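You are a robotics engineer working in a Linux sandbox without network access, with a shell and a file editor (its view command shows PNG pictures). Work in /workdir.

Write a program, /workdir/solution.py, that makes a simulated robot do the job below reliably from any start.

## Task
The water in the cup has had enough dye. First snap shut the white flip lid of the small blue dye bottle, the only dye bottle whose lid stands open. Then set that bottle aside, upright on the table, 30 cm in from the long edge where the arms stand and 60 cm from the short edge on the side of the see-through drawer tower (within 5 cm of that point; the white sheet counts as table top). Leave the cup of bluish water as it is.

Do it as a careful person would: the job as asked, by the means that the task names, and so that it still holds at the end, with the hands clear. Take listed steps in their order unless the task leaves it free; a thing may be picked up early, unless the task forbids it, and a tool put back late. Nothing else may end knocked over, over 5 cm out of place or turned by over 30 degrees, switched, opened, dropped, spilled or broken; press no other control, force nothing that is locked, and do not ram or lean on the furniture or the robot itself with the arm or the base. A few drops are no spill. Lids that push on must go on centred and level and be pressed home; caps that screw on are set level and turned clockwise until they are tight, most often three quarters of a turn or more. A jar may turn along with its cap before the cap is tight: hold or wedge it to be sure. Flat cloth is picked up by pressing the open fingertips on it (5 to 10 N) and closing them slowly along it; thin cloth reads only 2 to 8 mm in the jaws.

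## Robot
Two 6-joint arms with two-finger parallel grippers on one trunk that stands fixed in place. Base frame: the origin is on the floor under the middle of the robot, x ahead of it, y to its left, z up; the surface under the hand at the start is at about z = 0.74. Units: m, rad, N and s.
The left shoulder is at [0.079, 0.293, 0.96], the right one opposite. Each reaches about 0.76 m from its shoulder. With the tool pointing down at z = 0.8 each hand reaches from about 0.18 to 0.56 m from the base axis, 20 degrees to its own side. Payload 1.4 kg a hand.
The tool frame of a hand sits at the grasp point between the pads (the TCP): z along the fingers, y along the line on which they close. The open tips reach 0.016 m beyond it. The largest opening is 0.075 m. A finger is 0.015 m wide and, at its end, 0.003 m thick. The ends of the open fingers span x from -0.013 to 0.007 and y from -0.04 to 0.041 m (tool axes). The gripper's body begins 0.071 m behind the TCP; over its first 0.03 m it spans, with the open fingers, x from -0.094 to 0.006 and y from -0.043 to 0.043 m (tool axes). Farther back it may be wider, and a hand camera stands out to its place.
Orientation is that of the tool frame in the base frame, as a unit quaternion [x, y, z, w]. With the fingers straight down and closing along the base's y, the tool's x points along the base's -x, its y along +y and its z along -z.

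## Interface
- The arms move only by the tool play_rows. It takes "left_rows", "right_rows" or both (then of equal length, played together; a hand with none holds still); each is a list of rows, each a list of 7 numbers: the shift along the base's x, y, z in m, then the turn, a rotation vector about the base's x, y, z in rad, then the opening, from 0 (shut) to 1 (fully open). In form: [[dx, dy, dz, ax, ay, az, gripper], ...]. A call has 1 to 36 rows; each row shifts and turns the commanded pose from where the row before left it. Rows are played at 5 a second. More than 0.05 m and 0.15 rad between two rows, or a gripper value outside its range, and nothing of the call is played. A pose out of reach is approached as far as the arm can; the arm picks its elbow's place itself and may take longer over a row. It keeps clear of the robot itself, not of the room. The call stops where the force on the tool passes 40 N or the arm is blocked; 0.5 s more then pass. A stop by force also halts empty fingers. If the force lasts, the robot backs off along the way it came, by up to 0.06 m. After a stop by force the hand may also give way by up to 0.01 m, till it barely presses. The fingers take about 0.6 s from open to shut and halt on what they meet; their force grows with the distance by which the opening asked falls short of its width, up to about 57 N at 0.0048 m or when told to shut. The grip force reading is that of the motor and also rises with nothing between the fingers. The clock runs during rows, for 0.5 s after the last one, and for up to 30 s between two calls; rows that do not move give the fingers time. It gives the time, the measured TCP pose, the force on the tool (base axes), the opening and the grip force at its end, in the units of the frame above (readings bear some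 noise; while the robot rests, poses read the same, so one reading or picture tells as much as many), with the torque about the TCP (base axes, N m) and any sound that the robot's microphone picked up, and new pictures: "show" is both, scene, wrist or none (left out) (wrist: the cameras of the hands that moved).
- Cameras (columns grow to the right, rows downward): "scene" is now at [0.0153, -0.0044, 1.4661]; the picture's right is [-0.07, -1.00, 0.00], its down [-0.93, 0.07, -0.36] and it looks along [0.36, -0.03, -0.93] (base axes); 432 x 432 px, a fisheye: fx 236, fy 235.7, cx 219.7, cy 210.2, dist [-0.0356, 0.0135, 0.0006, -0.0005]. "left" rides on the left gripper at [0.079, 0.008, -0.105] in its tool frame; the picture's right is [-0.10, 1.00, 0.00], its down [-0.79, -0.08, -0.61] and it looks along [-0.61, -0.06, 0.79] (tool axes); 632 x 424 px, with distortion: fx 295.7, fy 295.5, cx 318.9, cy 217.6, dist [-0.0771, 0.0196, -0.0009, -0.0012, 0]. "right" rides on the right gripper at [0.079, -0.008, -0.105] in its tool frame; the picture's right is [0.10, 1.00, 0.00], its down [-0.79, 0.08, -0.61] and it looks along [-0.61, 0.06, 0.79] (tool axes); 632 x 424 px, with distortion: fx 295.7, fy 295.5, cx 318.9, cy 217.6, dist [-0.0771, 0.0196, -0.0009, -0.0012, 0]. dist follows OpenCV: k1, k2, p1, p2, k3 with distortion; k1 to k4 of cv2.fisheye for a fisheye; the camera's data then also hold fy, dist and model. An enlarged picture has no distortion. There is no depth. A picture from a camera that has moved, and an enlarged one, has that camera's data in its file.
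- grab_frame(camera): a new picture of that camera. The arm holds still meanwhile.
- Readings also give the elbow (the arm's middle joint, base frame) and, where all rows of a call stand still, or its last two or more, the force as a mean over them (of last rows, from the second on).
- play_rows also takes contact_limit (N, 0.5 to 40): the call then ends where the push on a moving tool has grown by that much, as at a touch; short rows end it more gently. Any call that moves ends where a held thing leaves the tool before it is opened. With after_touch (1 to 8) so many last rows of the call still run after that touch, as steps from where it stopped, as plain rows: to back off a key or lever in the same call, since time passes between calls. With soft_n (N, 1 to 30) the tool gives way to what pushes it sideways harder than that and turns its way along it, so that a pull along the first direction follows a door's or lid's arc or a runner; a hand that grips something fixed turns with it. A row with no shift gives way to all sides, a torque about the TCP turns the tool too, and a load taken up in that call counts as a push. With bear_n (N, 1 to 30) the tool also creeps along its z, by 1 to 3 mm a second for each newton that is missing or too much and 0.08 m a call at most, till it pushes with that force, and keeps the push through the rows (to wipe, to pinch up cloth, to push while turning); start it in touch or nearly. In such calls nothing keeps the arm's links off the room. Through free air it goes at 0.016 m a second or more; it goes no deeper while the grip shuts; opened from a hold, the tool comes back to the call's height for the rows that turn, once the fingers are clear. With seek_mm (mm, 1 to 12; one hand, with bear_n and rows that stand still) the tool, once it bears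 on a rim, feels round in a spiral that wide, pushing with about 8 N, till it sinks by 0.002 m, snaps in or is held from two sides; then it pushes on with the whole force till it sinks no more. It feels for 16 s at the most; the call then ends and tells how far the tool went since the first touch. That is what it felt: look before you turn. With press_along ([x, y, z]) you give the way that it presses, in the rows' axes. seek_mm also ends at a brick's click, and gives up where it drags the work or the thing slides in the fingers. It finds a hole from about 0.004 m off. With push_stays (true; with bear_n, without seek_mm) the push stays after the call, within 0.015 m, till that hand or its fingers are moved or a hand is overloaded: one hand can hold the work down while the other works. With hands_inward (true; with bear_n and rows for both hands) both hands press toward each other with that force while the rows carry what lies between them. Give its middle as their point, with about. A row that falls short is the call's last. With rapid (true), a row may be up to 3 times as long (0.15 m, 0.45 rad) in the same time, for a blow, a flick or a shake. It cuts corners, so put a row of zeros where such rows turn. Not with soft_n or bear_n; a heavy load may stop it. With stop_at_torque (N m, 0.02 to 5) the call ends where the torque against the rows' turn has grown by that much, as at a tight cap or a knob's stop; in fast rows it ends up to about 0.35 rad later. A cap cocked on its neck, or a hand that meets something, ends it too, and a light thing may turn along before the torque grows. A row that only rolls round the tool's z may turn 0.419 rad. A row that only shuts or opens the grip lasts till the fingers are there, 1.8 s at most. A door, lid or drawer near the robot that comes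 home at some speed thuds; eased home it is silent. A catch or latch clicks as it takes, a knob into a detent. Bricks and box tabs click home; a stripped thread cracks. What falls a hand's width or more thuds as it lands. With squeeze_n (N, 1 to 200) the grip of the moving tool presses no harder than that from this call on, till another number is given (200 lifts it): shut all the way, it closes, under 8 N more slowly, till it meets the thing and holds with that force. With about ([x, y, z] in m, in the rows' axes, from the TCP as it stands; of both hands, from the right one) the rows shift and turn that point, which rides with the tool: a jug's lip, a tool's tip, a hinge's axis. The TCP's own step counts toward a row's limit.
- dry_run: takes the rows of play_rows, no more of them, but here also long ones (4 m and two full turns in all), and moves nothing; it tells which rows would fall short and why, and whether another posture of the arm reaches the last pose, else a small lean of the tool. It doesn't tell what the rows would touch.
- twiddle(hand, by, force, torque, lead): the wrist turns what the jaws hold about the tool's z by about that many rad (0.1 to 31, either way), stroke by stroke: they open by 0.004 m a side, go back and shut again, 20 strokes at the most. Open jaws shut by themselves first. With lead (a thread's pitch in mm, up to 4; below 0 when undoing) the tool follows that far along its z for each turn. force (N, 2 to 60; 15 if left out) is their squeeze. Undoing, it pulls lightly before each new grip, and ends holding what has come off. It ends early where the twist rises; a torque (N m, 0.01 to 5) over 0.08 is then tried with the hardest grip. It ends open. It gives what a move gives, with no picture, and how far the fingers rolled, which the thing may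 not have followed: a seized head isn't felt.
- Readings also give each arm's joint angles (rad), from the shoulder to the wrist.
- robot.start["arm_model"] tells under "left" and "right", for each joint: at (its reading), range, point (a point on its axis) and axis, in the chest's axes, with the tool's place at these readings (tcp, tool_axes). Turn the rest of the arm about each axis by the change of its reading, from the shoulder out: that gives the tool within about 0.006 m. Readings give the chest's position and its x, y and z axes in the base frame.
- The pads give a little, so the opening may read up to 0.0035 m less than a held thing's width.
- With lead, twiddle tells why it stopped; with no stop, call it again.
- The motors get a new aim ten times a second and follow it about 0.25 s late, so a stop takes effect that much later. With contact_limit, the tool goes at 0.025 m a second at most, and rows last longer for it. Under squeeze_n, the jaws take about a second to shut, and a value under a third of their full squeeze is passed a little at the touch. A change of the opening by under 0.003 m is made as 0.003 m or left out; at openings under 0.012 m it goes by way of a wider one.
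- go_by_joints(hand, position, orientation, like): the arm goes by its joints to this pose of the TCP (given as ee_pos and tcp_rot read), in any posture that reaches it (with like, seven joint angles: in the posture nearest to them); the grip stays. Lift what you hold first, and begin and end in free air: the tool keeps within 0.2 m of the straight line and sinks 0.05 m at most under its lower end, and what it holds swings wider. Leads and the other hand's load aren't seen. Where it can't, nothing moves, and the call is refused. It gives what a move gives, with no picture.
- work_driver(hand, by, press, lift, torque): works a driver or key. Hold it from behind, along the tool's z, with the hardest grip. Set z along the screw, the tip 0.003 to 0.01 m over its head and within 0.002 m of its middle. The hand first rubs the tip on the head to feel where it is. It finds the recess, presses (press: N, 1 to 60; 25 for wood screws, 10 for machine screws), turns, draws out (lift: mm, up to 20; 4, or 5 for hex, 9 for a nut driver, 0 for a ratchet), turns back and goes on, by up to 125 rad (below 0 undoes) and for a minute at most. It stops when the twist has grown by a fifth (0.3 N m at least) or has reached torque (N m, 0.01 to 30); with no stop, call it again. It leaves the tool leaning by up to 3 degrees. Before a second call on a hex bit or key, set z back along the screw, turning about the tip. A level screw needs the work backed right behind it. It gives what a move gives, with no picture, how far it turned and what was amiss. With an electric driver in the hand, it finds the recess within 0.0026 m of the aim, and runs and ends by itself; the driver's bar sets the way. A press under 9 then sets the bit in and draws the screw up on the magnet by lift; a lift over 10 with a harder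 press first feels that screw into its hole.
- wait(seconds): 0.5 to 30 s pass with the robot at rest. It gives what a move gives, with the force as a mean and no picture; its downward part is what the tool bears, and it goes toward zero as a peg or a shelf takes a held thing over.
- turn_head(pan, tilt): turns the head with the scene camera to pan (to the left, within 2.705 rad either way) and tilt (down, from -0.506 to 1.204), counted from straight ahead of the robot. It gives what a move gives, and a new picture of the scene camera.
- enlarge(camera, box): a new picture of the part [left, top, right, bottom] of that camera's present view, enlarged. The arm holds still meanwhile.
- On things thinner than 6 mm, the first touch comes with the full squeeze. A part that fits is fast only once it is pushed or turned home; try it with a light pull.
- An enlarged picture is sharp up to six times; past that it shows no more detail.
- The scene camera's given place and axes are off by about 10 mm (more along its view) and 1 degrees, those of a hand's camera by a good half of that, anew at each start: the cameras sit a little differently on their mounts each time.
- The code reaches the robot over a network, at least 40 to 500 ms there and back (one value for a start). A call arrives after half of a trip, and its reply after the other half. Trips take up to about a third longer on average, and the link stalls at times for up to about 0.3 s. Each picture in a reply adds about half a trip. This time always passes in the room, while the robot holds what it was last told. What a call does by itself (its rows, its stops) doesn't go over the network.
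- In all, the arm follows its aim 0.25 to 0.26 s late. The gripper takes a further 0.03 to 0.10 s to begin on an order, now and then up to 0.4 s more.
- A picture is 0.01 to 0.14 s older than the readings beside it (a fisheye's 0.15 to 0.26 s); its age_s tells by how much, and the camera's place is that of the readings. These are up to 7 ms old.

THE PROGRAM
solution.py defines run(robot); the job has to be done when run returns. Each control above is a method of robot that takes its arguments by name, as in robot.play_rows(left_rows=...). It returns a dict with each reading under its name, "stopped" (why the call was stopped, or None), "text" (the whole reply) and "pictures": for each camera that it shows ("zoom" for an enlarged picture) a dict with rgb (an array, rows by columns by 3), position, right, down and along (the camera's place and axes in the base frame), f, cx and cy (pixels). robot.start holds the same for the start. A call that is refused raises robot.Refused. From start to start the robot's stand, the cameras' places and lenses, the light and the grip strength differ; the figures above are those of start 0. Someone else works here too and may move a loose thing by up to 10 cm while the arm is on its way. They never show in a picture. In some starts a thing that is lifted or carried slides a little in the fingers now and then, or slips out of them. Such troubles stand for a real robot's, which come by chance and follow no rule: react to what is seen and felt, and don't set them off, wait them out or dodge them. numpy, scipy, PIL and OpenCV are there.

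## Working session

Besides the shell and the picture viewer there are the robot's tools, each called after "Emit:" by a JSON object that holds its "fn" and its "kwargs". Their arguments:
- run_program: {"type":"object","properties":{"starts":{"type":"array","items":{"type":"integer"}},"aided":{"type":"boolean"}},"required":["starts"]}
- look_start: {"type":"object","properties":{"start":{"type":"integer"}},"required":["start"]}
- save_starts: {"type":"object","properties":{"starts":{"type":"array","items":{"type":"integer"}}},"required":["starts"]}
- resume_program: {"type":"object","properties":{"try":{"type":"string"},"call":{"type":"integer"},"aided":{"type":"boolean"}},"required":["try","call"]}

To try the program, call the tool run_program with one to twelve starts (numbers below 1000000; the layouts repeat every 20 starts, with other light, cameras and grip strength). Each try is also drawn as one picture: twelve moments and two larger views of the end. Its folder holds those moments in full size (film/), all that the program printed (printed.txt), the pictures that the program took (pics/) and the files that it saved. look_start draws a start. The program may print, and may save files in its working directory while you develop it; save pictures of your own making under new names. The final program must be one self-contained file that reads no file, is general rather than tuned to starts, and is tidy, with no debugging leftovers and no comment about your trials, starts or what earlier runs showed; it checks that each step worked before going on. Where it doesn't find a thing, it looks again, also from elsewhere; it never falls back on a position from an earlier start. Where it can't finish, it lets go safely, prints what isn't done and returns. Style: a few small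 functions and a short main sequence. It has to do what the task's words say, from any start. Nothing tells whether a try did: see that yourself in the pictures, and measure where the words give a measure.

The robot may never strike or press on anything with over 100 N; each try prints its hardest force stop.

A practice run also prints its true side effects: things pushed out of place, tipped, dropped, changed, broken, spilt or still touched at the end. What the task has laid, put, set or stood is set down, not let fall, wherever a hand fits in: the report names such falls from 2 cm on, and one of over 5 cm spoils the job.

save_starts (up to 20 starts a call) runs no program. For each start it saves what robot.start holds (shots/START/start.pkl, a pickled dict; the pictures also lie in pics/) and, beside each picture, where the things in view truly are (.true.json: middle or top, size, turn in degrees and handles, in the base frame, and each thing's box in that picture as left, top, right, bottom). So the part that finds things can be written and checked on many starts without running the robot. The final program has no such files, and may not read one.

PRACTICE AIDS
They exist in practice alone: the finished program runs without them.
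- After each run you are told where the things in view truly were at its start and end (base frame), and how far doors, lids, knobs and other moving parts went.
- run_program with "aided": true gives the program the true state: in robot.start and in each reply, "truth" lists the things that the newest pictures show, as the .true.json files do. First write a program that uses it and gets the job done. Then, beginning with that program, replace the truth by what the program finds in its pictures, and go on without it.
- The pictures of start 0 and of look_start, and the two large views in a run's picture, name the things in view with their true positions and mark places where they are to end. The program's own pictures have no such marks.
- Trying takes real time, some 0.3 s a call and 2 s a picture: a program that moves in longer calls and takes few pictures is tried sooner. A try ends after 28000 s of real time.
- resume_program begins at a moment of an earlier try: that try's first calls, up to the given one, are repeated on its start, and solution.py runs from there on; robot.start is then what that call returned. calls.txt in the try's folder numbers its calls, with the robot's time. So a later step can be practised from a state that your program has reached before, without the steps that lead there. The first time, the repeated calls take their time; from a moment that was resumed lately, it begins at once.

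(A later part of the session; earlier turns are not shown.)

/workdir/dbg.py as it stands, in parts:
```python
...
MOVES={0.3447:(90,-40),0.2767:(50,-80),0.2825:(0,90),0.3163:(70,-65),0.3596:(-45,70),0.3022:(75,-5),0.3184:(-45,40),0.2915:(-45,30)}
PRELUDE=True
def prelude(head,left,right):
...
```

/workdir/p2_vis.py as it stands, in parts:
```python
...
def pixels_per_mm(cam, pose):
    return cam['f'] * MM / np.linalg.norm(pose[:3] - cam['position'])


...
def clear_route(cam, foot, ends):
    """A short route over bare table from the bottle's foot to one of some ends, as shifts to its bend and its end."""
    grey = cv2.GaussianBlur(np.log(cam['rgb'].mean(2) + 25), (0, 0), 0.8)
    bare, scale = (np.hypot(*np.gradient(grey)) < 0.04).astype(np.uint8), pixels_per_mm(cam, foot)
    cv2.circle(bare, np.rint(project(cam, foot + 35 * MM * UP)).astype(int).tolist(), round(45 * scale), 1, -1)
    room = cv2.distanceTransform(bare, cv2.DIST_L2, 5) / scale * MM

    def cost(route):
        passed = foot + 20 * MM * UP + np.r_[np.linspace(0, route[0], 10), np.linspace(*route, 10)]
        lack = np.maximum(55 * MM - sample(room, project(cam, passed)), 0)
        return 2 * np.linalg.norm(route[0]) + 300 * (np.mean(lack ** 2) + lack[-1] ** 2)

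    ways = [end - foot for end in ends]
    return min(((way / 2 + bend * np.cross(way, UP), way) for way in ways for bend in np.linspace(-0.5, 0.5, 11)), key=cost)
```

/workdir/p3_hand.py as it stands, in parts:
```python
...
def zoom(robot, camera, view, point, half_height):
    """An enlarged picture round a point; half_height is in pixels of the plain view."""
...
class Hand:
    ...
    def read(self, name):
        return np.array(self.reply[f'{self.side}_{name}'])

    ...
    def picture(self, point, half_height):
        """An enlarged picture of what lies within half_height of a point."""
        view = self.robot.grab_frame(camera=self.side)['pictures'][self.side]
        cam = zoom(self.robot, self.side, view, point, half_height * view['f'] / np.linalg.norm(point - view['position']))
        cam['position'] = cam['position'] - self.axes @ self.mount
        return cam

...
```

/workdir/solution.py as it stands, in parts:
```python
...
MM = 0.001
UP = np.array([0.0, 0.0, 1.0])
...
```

Emit:
{"fn": "run_program", "kwargs": {"starts": [4,13,16,17], "aided": true}}

```text
start 4: the program ran to its end; ended at 251 s after 155 calls; force stops 0; side effects: none; picture: runs/025_start4/film.png
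truly, at the start (base frame, m): blue dye lid middle [0.3, -0.001, 0.816], turned to 150.0 degrees (shut 0.0, open 165.0); blue dye bottle middle [0.322, 0.01, 0.775], turned 118.0 degrees; table middle top [0.54, 0.095, 0.74], turned 90.0 degrees; bottle cap middle [0.322, 0.01, 0.805], turned 118.0 degrees; plastic cup middle [0.411, 0.078, 0.764], turned 90.0 degrees; small measuring spoon middle [0.368, 0.191, 0.745], turned 58.0 degrees; rose scent vial middle [0.302, -0.055, 0.768], turned 115.0 degrees; poster board middle [0.436, 0.095, 0.74], its own corners [[0.614, -0.184, 0.74], [0.614, 0.373, 0.74], [0.259, 0.374, 0.74], [0.258, -0.184, 0.74]], 100% lying open; big measuring spoon middle [0.445, 0.182, 0.751], turned 12.0 degrees; vial cap middle [0.325, -0.35, 0.746], turned 90.0 degrees; lamp head middle [0.496, 0.38, 1.025], turned to 0.2 degrees (shut 0.0, open 45.0); citric acid tub lid middle [0.302, -0.495, 0.824], turned 100.0 degrees; stir stick middle [0.66, -0.01, 0.741], turned -110.0 degrees; citric acid tub middle [0.302, -0.495, 0.784], turned 100.0 degrees; glass mixing bowl middle [0.465, -0.485, 0.783], turned 90.0 degrees; spare cup middle [0.72, 0.11, 0.763], turned 90.0 degrees
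truly, at the end (base frame, m): blue dye lid middle [0.557, -0.078, 0.816], turned to -0.0 degrees (shut 0.0, open 165.0); blue dye bottle middle [0.557, -0.078, 0.775], turned 130.0 degrees; table middle top [0.54, 0.095, 0.74], turned 90.0 degrees; citric acid tub lid middle [0.302, -0.495, 0.824], turned 100.0 degrees; citric acid tub middle [0.302, -0.495, 0.784], turned 100.0 degrees; baking soda tub lid middle [0.308, -0.605, 0.824], turned 110.0 degrees; baking soda tub middle [0.308, -0.605, 0.784], turned 110.0 degrees; lamp head middle [0.496, 0.38, 1.025], turned to 0.2 degrees (shut 0.0, open 45.0); vial cap middle [0.325, -0.35, 0.746], turned 90.0 degrees; red dye bottle middle [0.3, 0.455, 0.774], turned 78.0 degrees; yellow dye lid middle [0.308, 0.507, 0.815], turned to -0.0 degrees (shut 0.0, open 165.0); small measuring spoon middle [0.375, 0.195, 0.745], turned 56.0 degrees; glass mixing bowl middle [0.465, -0.485, 0.783], turned 90.0 degrees; yellow dye bottle middle [0.308, 0.507, 0.774], turned 87.0 degrees; green dye bottle middle [0.3, 0.559, 0.774], turned 96.0 degrees; big measuring spoon middle [0.452, 0.185, 0.751], turned 10.0 degrees
truly, parts that move: blue dye lid turns from 0 (shut) to 165 (open) degrees: 150 at the start, -0 to 150.8 on the way, -0 at the end; lamp head turns from 0 (shut) to 45 (open) degrees: 0.2 at the start, 0.2 to 0.2 on the way, 0.2 at the end; red dye lid turns from 0 (shut) to 165 (open) degrees: -0 at the start, -0 to -0 on the way, -0 at the end; yellow dye lid turns from 0 (shut) to 165 (open) degrees: -0 at the start, -0 to -0 on the way, -0 at the end; green dye lid turns from 0 (shut) to 165 (open) degrees: -0 at the start, -0 to -0 on the way, -0 at the end; lamp button slides from 0 (shut) to 2 (open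) mm: -0 at the start, -0 to -0 on the way, -0 at the end

start 13: the program ran to its end; ended at 187 s after 105 calls; force stops 0; side effects: none; picture: runs/025_start13/film.png
truly, at the start (base frame, m): blue dye lid middle [0.35, 0.049, 0.816], turned to 150.0 degrees (shut 0.0, open 165.0); blue dye bottle middle [0.372, 0.06, 0.775], turned 118.0 degrees; table middle top [0.59, 0.145, 0.74], turned 90.0 degrees; rose scent vial middle [0.352, -0.006, 0.768], turned 115.0 degrees; bottle cap middle [0.372, 0.06, 0.805], turned 118.0 degrees; vial cap middle [0.375, -0.3, 0.746], turned 90.0 degrees; plastic cup middle [0.461, 0.128, 0.764], turned 90.0 degrees; small measuring spoon middle [0.418, 0.241, 0.745], turned 58.0 degrees; poster board middle [0.486, 0.144, 0.74], its own corners [[0.664, -0.135, 0.74], [0.664, 0.423, 0.74], [0.309, 0.424, 0.74], [0.308, -0.134, 0.74]], 100% lying open; big measuring spoon middle [0.495, 0.232, 0.751], turned 12.0 degrees; lamp head middle [0.546, 0.43, 1.025], turned to 0.2 degrees (shut 0.0, open 45.0); red dye lid middle [0.35, 0.505, 0.815], turned to -0.0 degrees (shut 0.0, open 165.0); bottle cap middle [0.35, 0.505, 0.805], turned 78.0 degrees; citric acid tub middle [0.352, -0.445, 0.784], turned 100.0 degrees; red dye bottle middle [0.35, 0.505, 0.774], turned 78.0 degrees; glass mixing bowl middle [0.515, -0.435, 0.783], turned 90.0 degrees
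truly, at the end (base frame, m): blue dye lid middle [0.598, -0.013, 0.816], turned to -0.0 degrees (shut 0.0, open 165.0); blue dye bottle middle [0.597, -0.013, 0.775], turned 114.0 degrees; table middle top [0.59, 0.145, 0.74], turned 90.0 degrees; citric acid tub lid middle [0.352, -0.445, 0.824], turned 100.0 degrees; baking soda tub lid middle [0.358, -0.555, 0.824], turned 110.0 degrees; citric acid tub middle [0.352, -0.445, 0.784], turned 100.0 degrees; baking soda tub middle [0.358, -0.555, 0.784], turned 110.0 degrees; small measuring spoon middle [0.418, 0.241, 0.745], turned 58.0 degrees; vial cap middle [0.375, -0.3, 0.746], turned 90.0 degrees; lamp head middle [0.546, 0.43, 1.025], turned to 0.2 degrees (shut 0.0, open 45.0); glass mixing bowl middle [0.515, -0.435, 0.783], turned 90.0 degrees; yellow dye bottle middle [0.358, 0.557, 0.774], turned 87.0 degrees; plastic cup middle [0.461, 0.129, 0.764], turned 82.0 degrees; big measuring spoon middle [0.495, 0.232, 0.751], turned 12.0 degrees; green dye lid middle [0.35, 0.609, 0.815], turned to -0.0 degrees (shut 0.0, open 165.0); poster board middle [0.486, 0.144, 0.74], its own corners [[0.664, -0.135, 0.74], [0.664, 0.423, 0.74], [0.309, 0.424, 0.74], [0.308, -0.134, 0.74]], 100% lying open
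truly, parts that move: blue dye lid turns from 0 (shut) to 165 (open) degrees: 150 at the start, -0 to 150.1 on the way, -0 at the end; lamp head turns from 0 (shut) to 45 (open) degrees: 0.2 at the start, 0.2 to 0.2 on the way, 0.2 at the end; red dye lid turns from 0 (shut) to 165 (open) degrees: -0 at the start, -0 to -0 on the way, -0 at the end; yellow dye lid turns from 0 (shut) to 165 (open) degrees: -0 at the start, -0 to -0 on the way, -0 at the end; green dye lid turns from 0 (shut) to 165 (open) degrees: -0 at the start, -0 to -0 on the way, -0 at the end

start 16: the program ran to its end; ended at 172 s after 100 calls; force stops 0; side effects: none; picture: runs/025_start16/film.png
truly, at the start (base frame, m): blue dye lid middle [0.35, 0.049, 0.816], turned to 150.0 degrees (shut 0.0, open 165.0); blue dye bottle middle [0.372, 0.06, 0.775], turned 118.0 degrees; table middle top [0.59, 0.145, 0.74], turned 90.0 degrees; bottle cap middle [0.372, 0.06, 0.805], turned 118.0 degrees; plastic cup middle [0.461, 0.128, 0.764], turned 90.0 degrees; small measuring spoon middle [0.418, 0.241, 0.745], turned 58.0 degrees; poster board middle [0.486, 0.144, 0.74], its own corners [[0.664, -0.135, 0.74], [0.664, 0.423, 0.74], [0.309, 0.424, 0.74], [0.308, -0.134, 0.74]], 100% lying open; rose scent vial middle [0.352, -0.006, 0.768], turned 115.0 degrees; big measuring spoon middle [0.495, 0.232, 0.751], turned 12.0 degrees; vial cap middle [0.375, -0.3, 0.746], turned 90.0 degrees; lamp head middle [0.546, 0.43, 1.025], turned to 0.2 degrees (shut 0.0, open 45.0); citric acid tub lid middle [0.352, -0.445, 0.824], turned 100.0 degrees; red dye bottle middle [0.35, 0.505, 0.774], turned 78.0 degrees; citric acid tub middle [0.352, -0.445, 0.784],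 turned 100.0 degrees; stir stick middle [0.71, 0.04, 0.741], turned -110.0 degrees; glass mixing bowl middle [0.515, -0.435, 0.783], turned 90.0 degrees
truly, at the end (base frame, m): blue dye lid middle [0.599, -0.009, 0.816], turned to -0.0 degrees (shut 0.0, open 165.0); blue dye bottle middle [0.599, -0.01, 0.775], turned 111.0 degrees; table middle top [0.59, 0.145, 0.74], turned 90.0 degrees; citric acid tub lid middle [0.352, -0.445, 0.824], turned 100.0 degrees; baking soda tub lid middle [0.358, -0.555, 0.824], turned 110.0 degrees; citric acid tub middle [0.352, -0.445, 0.784], turned 100.0 degrees; baking soda tub middle [0.358, -0.555, 0.784], turned 110.0 degrees; small measuring spoon middle [0.418, 0.241, 0.745], turned 58.0 degrees; vial cap middle [0.375, -0.3, 0.746], turned 90.0 degrees; lamp head middle [0.546, 0.43, 1.025], turned to 0.2 degrees (shut 0.0, open 45.0); glass mixing bowl middle [0.515, -0.435, 0.783], turned 90.0 degrees; yellow dye bottle middle [0.358, 0.557, 0.774], turned 87.0 degrees; plastic cup middle [0.46, 0.124, 0.764], turned 78.0 degrees; big measuring spoon middle [0.495, 0.232, 0.751], turned 12.0 degrees; green dye lid middle [0.35, 0.609, 0.815], turned to -0.0 degrees (shut 0.0, open 165.0); poster board middle [0.486, 0.144, 0.74], its own corners [[0.664, -0.135, 0.74], [0.664, 0.423, 0.74], [0.309, 0.424, 0.74], [0.308, -0.134, 0.74]], 100% lying open
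truly, parts that move: blue dye lid turns from 0 (shut) to 165 (open) degrees: 150 at the start, -0 to 150.1 on the way, -0 at the end; lamp head turns from 0 (shut) to 45 (open) degrees: 0.2 at the start, 0.2 to 0.2 on the way, 0.2 at the end; red dye lid turns from 0 (shut) to 165 (open) degrees: -0 at the start, -0 to -0 on the way, -0 at the end; yellow dye lid turns from 0 (shut) to 165 (open) degrees: -0 at the start, -0 to -0 on the way, -0 at the end; green dye lid turns from 0 (shut) to 165 (open) degrees: -0 at the start, -0 to -0 on the way, -0 at the end

start 17: the program ran to its end; ended at 268 s after 152 calls; force stops 0; side effects: none; picture: runs/025_start17/film.png
truly, at the start (base frame, m): blue dye lid middle [0.35, 0.049, 0.816], turned to 150.0 degrees (shut 0.0, open 165.0); blue dye bottle middle [0.372, 0.06, 0.775], turned 118.0 degrees; table middle top [0.59, 0.145, 0.74], turned 90.0 degrees; bottle cap middle [0.372, 0.06, 0.805], turned 118.0 degrees; rose scent vial middle [0.352, -0.006, 0.768], turned 115.0 degrees; vial cap middle [0.375, -0.3, 0.746], turned 90.0 degrees; plastic cup middle [0.461, 0.128, 0.764], turned 90.0 degrees; small measuring spoon middle [0.418, 0.241, 0.745], turned 58.0 degrees; poster board middle [0.486, 0.144, 0.74], its own corners [[0.664, -0.135, 0.74], [0.664, 0.423, 0.74], [0.309, 0.424, 0.74], [0.308, -0.134, 0.74]], 100% lying open; citric acid tub lid middle [0.352, -0.445, 0.824], turned 100.0 degrees; big measuring spoon middle [0.495, 0.232, 0.751], turned 12.0 degrees; citric acid tub middle [0.352, -0.445, 0.784], turned 100.0 degrees; glass mixing bowl middle [0.515, -0.435, 0.783], turned 90.0 degrees; lamp head middle [0.546, 0.43, 1.025], turned to 0.2 degrees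 (shut 0.0, open 45.0); red dye bottle middle [0.35, 0.505, 0.774], turned 78.0 degrees; baking soda tub lid middle [0.358, -0.555, 0.824], turned 110.0 degrees
truly, at the end (base frame, m): blue dye lid middle [0.601, -0.032, 0.816], turned to -0.0 degrees (shut 0.0, open 165.0); blue dye bottle middle [0.6, -0.033, 0.775], turned 112.0 degrees; table middle top [0.59, 0.145, 0.74], turned 90.0 degrees; citric acid tub lid middle [0.352, -0.445, 0.824], turned 100.0 degrees; baking soda tub lid middle [0.358, -0.555, 0.824], turned 110.0 degrees; citric acid tub middle [0.352, -0.445, 0.784], turned 100.0 degrees; baking soda tub middle [0.358, -0.555, 0.784], turned 110.0 degrees; small measuring spoon middle [0.418, 0.241, 0.745], turned 58.0 degrees; vial cap middle [0.375, -0.3, 0.746], turned 90.0 degrees; lamp head middle [0.546, 0.43, 1.025], turned to 0.2 degrees (shut 0.0, open 45.0); glass mixing bowl middle [0.515, -0.435, 0.783], turned 90.0 degrees; yellow dye bottle middle [0.358, 0.557, 0.774], turned 87.0 degrees; plastic cup middle [0.462, 0.126, 0.764], turned 79.0 degrees; big measuring spoon middle [0.495, 0.232, 0.751], turned 12.0 degrees; green dye lid middle [0.35, 0.609, 0.815], turned to -0.0 degrees (shut 0.0, open 165.0); poster board middle [0.486, 0.144, 0.74], its own corners [[0.664, -0.135, 0.74], [0.664, 0.423, 0.74], [0.309, 0.424, 0.74], [0.308, -0.134, 0.74]], 100% lying open
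truly, parts that move: blue dye lid turns from 0 (shut) to 165 (open) degrees: 150 at the start, -0 to 150.1 on the way, -0 at the end; lamp head turns from 0 (shut) to 45 (open) degrees: 0.2 at the start, 0.2 to 0.2 on the way, 0.2 at the end; red dye lid turns from 0 (shut) to 165 (open) degrees: -0 at the start, -0 to -0 on the way, -0 at the end; yellow dye lid turns from 0 (shut) to 165 (open) degrees: -0 at the start, -0 to -0 on the way, -0 at the end; green dye lid turns from 0 (shut) to 165 (open) degrees: -0 at the start, -0 to -0 on the way, -0 at the end
```

```bash
cd /workdir && for s in 4 13 16 17; do echo == $s; python3 - <<E
L=open('runs/025_start$s/dbg.txt').read().split('\n')
out=[]
for l in L:
    if l.startswith('  step'):
        p=l.split()
        if out and out[-1].startswith('  steps'): out[-1]+=f' {float(p[1]):.0f}/{float(p[2]):.0f}'
        else: out.append(f'  steps {float(p[1]):.0f}/{float(p[2]):.0f}')
    elif l.startswith(('shut/open','blueness','press','calib','table')): pass
    elif $s==4 or not l[:2].strip().isdigit() or 'scene' in l: out.append(l[:190])
print('\n'.join(out))
E
done
```

```text
== 4
0 scene  at [322.   1. 816.] [ -1.   1. 208. 152.] 0.63 
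route [-10.  34.   0.] [-45.  40.   0.]
1 right [72.6 44.3 55.1] at [322.  13. 810.] [ -1.   1. 208. 152.] 0.66 (150.0, ([0.322, 0.01, 0.775], 0, 118.0), ([0.411, 0.078], 90.0))
2 right [25.2 10.2  1.5] at [323.  12. 811.] [ -1.   0. 208. 152.] 0.62 (150.0, ([0.322, 0.01, 0.775], 0, 118.0), ([0.411, 0.078], 90.0))
3 right [ -4.   -2.6 -47. ] at [324.  13. 812.] [ -2.   1. 208. 152.] 0.53 (150.0, ([0.322, 0.01, 0.775], 0, 118.0), ([0.411, 0.078], 90.0))
carried 0.0294 (141.2, ([0.276, 0.05, 0.788], 5, 126.0), ([0.411, 0.079], 69.0))
  steps 25/-6 25/-4 26/-0 26/2 23/2 21/2 18/2 16/2 13/2 12/3 12/5 11/7 11/10 11/12 11/15
lowered 0.0294 (141.2, ([0.283, 0.062, 0.775], 3, 126.0), ([0.414, 0.082], 56.0))
PRELUDE done (-45, 40) (141.2, ([0.282, 0.056, 0.775], 0, 131.0), None)
4 scene  at [344.  54. 906.] [  7. -10. 173. 135.] 0.38 
5 scene  at [282.  48. 813.] [ -1.   1. 221. 144.] 0.64 
6 left [-20.5 -69.2  35.9] at [282.  58. 808.] [  2.   0. 221. 139.] 0.69 (141.3, ([0.282, 0.056, 0.775], 0, 131.0), ([0.413, 0.081], 45.0))
7 left [-2.4  0.7 30.4] at [281.  56. 808.] [  2.   0. 220. 139.] 0.38 (141.3, ([0.282, 0.056, 0.775], 0, 131.0), ([0.413, 0.081], 45.0))
8 left [-1.1  1.1 -8.7] at [281.  55. 808.] [  2.   0. 221. 139.] 0.49 (141.3, ([0.282, 0.056, 0.775], 0, 131.0), ([0.413, 0.081], 45.0))
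9 right [65.3 27.9 37.8] at [279.  59. 811.] [ -1.   1. 221. 144.] 0.72 (141.3, ([0.281, 0.056, 0.776], 1, 131.0), ([0.413, 0.081], 45.0))
10 right [53.7 -0.3  4.1] at [280.  59. 813.] [ -0.   1. 221. 144.] 0.65 (141.3, ([0.281, 0.056, 0.777], 1, 131.0), ([0.413, 0.081], 45.0))
11 right [ 7.3 -3.6 18.9] at [284.  58. 809.] [ -1.   1. 221. 144.] 0.57 (30.7, ([0.281, 0.057, 0.775], 0, 130.0), ([0.413, 0.081], 45.0))
  >> right 172.3 {'heard': 'click'} None
12 scene  at [290.  50. 791.] [ -2.   3. 221.   0.] 0.62 
way [ 276. -136.]
route [138. -68.   0.] [ 276. -136.    0.]
13 right [78.3 38.6 54.5] at [281.  63. 808.] [ -2.   1. 221.   3.] 0.6 (-0.0, ([0.281, 0.057, 0.775], 0, 130.0), ([0.413, 0.081], 39.0))
14 right [26.4  5.8  1.3] at [283.  61. 811.] [ -1.   1. 221.   4.] 0.56 (-0.0, ([0.281, 0.057, 0.775], 0, 130.0), ([0.413, 0.081], 39.0))
15 right [ -4.   -2.5 -50.2] at [284.  60. 812.] [ -1.   1. 221.   2.] 0.57 (-0.0, ([0.281, 0.057, 0.775], 0, 130.0), ([0.413, 0.081], 39.0))
carried 0.0291 (-0.0, ([0.554, -0.078, 0.801], 1, 130.0), ([0.413, 0.081], 39.0))
  steps 22/-0 20/-0 18/1 17/2 14/1 10/0 9/2 8/3 5/3 3/3 1/4 -1/4
lowered 0.0291 (-0.0, ([0.557, -0.078, 0.775], 1, 130.0), ([0.413, 0.081], 39.0))
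16 scene  at [553. -85. 827.] [ -1.   1. 221.   0.] 0.73 
way [-8. -0.]

== 13
0 scene  at [375.  63. 794.] [  0.   1. 207. 152.] 0.65 
  >> right 96.6 {'heard': 'click'} None
7 scene  at [380.  65. 784.] [ -0.   2. 207.   0.] 0.69 
way [226. -77.]
route [113. -38.   0.] [226. -77.   0.]
carried 0.0296 (-0.0, ([0.597, -0.013, 0.801], 1, 117.0), ([0.46, 0.129], 86.0))
  steps 24/5 22/6 22/8 17/6 16/8 11/5 12/8 8/8 5/7 4/8 1/8 -0/9 -1/11
lowered 0.0296 (-0.0, ([0.599, -0.013, 0.775], 1, 117.0), ([0.46, 0.129], 86.0))
11 scene  at [603. -13. 791.] [  0.   2. 207.   0.] 0.7 
way [0. 1.]

== 16
0 scene  at [370.  69. 801.] [  1.   0. 208. 150.] 0.62 
  >> right 88.5 {'heard': 'click'} None
7 scene  at [376.  71. 791.] [  0.   1. 208.   0.] 0.67 
way [225. -78.]
route [112. -39.   0.] [225. -78.   0.]
carried 0.0292 (-0.0, ([0.592, -0.013, 0.78], 2, 112.0), ([0.46, 0.124], 78.0))
  steps 21/2 20/3 20/6 20/8 20/11 20/13
lowered 0.0292 (-0.0, ([0.599, -0.01, 0.775], 2, 112.0), ([0.46, 0.124], 78.0))
12 scene  at [595.  -6. 805.] [  1.   1. 208.   0.] 0.68 
way [-3. -3.]

== 17
0 scene  at [391.  68. 827.] [ -0.  -1. 209. 152.] 0.69 
  >> right 95.5 {'heard': 'click'} None
7 scene  at [394.  69. 822.] [ -0.  -1. 209.   0.] 0.75 
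way [231. -98.]
route [116. -49.   0.] [231. -98.   0.]
carried 0.0295 (-0.0, ([0.604, -0.043, 0.802], 1, 114.0), ([0.462, 0.126], 79.0))
  steps 23/4 22/6 20/6 18/6 15/6 15/8 11/7 9/8 7/8 4/7 3/9
lowered 0.0295 (-0.0, ([0.608, -0.043, 0.78], 1, 114.0), ([0.462, 0.126], 79.0))
11 scene  at [638. -36. 831.] [ -0.   0. 209.   0.] 0.75 
way [-19.   7.]
route [-11.  -0.   0.] [-19.   7.   0.]
carried 0.0295 (-0.0, ([0.593, -0.038, 0.798], 2, 112.0), ([0.462, 0.126], 79.0))
  steps 25/-8 25/-5 25/-2 25/0 25/2 25/6 26/8 21/6 18/6 17/7 13/5 10/5 10/8 5/5 5/7 2/7 0/8 0/10
lowered 0.0295 (-0.0, ([0.6, -0.033, 0.775], 1, 112.0), ([0.462, 0.126], 79.0))
15 scene  at [625. -25. 833.] [ -0.  -0. 209.   0.] 0.76 
way [-8. -4.]
```

```bash
cd /workdir && cp solution.py old/solution_025.py && sed -i 's/^PRELUDE=True/PRELUDE=False/' dbg.py && cat > final.py <<'E'
parts=[open(f).read() for f in ('p1_geom.py','p2_vis.py','p3_hand.py','p4_job.py')]
parts=['\n'.join(l for l in p.split('\n') if not l.endswith('# dbg')).strip('\n') for p in parts]
open('solution.py','w').write('\n\n\n'.join(parts)+'\n')
E
python3 final.py; wc solution.py; python3 -m pyflakes solution.py 2>&1 | head; grep -n -i -E "dbg|dprint|note\(|heard\(|truth|open\(|pickle|spy|prelude|start [0-9]|trial" solution.py; awk 'length>120{print FILENAME": "FNR": "length}' solution.py
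python3 - <<'E'
import ast,re
s=open('/workdir/solution.py').read();t=ast.parse(s)
names=[]
for n in ast.walk(t):
    if isinstance(n,(ast.FunctionDef,ast.ClassDef)): names.append(n.name)
for n in t.body:
    if isinstance(n,ast.Assign):
        names+=[x.id for x in ast.walk(n.targets[0]) if isinstance(x,ast.Name)]
print([n for n in names if len(re.findall(r'\b'+n+r'\b',s))<2])
import builtins
defined=set(names)|set(dir(builtins))|{'cv2','np','map_coordinates','least_squares','Rotation'}
for f in ast.walk(t):
    if isinstance(f,ast.FunctionDef):
        args={a.arg for a in f.args.args}
        st={x.id for x in ast.walk(f) if isinstance(x,ast.Name) and isinstance(x.ctx,ast.Store)}
        ld={x.id for x in ast.walk(f) if isinstance(x,ast.Name) and isinstance(x.ctx,ast.Load)}
        u=(args|st)-ld-{'_','self'}
        if u: print('unused',f.name,u)
        if ld-args-st-defined: print('free',f.name,ld-args-st-defined)
E
```

```text
  655  3895 30381 solution.py
python3.13: No module named pyflakes
solution.py: 306: 124
solution.py: 440: 122
['run']
free fit {'c'}
free locate {'found'}
free goal_on_table {'entry'}
free clear_route {'route'}
free take_body {'back'}
unused set_aside {'left'}
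unused calibrate {'head'}
free succeeds {'trouble', 'arguments'}
free merit {'radius', 'guess'}
free cost {'foot', 'room', 'cam'}
free search {'piece'}
free move {'options'}
free calibrate {'entry'}
free place {'hand', 'pose'}
```

```bash
cd /workdir && python3 - <<'E'
s=open('p2_vis.py').read()
old="""    return min(((way / 2 + bend * np.cross(way, UP), way) for way in ways for bend in np.linspace(-0.5, 0.5, 11)), key=cost)
"""
new="""    routes = [(way / 2 + bend * np.cross(way, UP), way) for way in ways for bend in np.linspace(-0.5, 0.5, 11)]
    return min(routes, key=cost)
"""
assert old in s
open('p2_vis.py','w').write(s.replace(old,new))
s=open('p3_hand.py').read()
old="""        cam = zoom(self.robot, self.side, view, point, half_height * view['f'] / np.linalg.norm(point - view['position']))
"""
new="""        cam = zoom(self.robot, self.side, view, point, half_height / MM * pixels_per_mm(view, point))
"""
assert old in s
open('p3_hand.py','w').write(s.replace(old,new))
E
python3 final.py; awk 'length>120{print FILENAME": "FNR": "length}' solution.py; python3 -c "import solution" && rm -rf __pycache__; cp solution.py old/solution_final1.py
```

```text
(no output)
```

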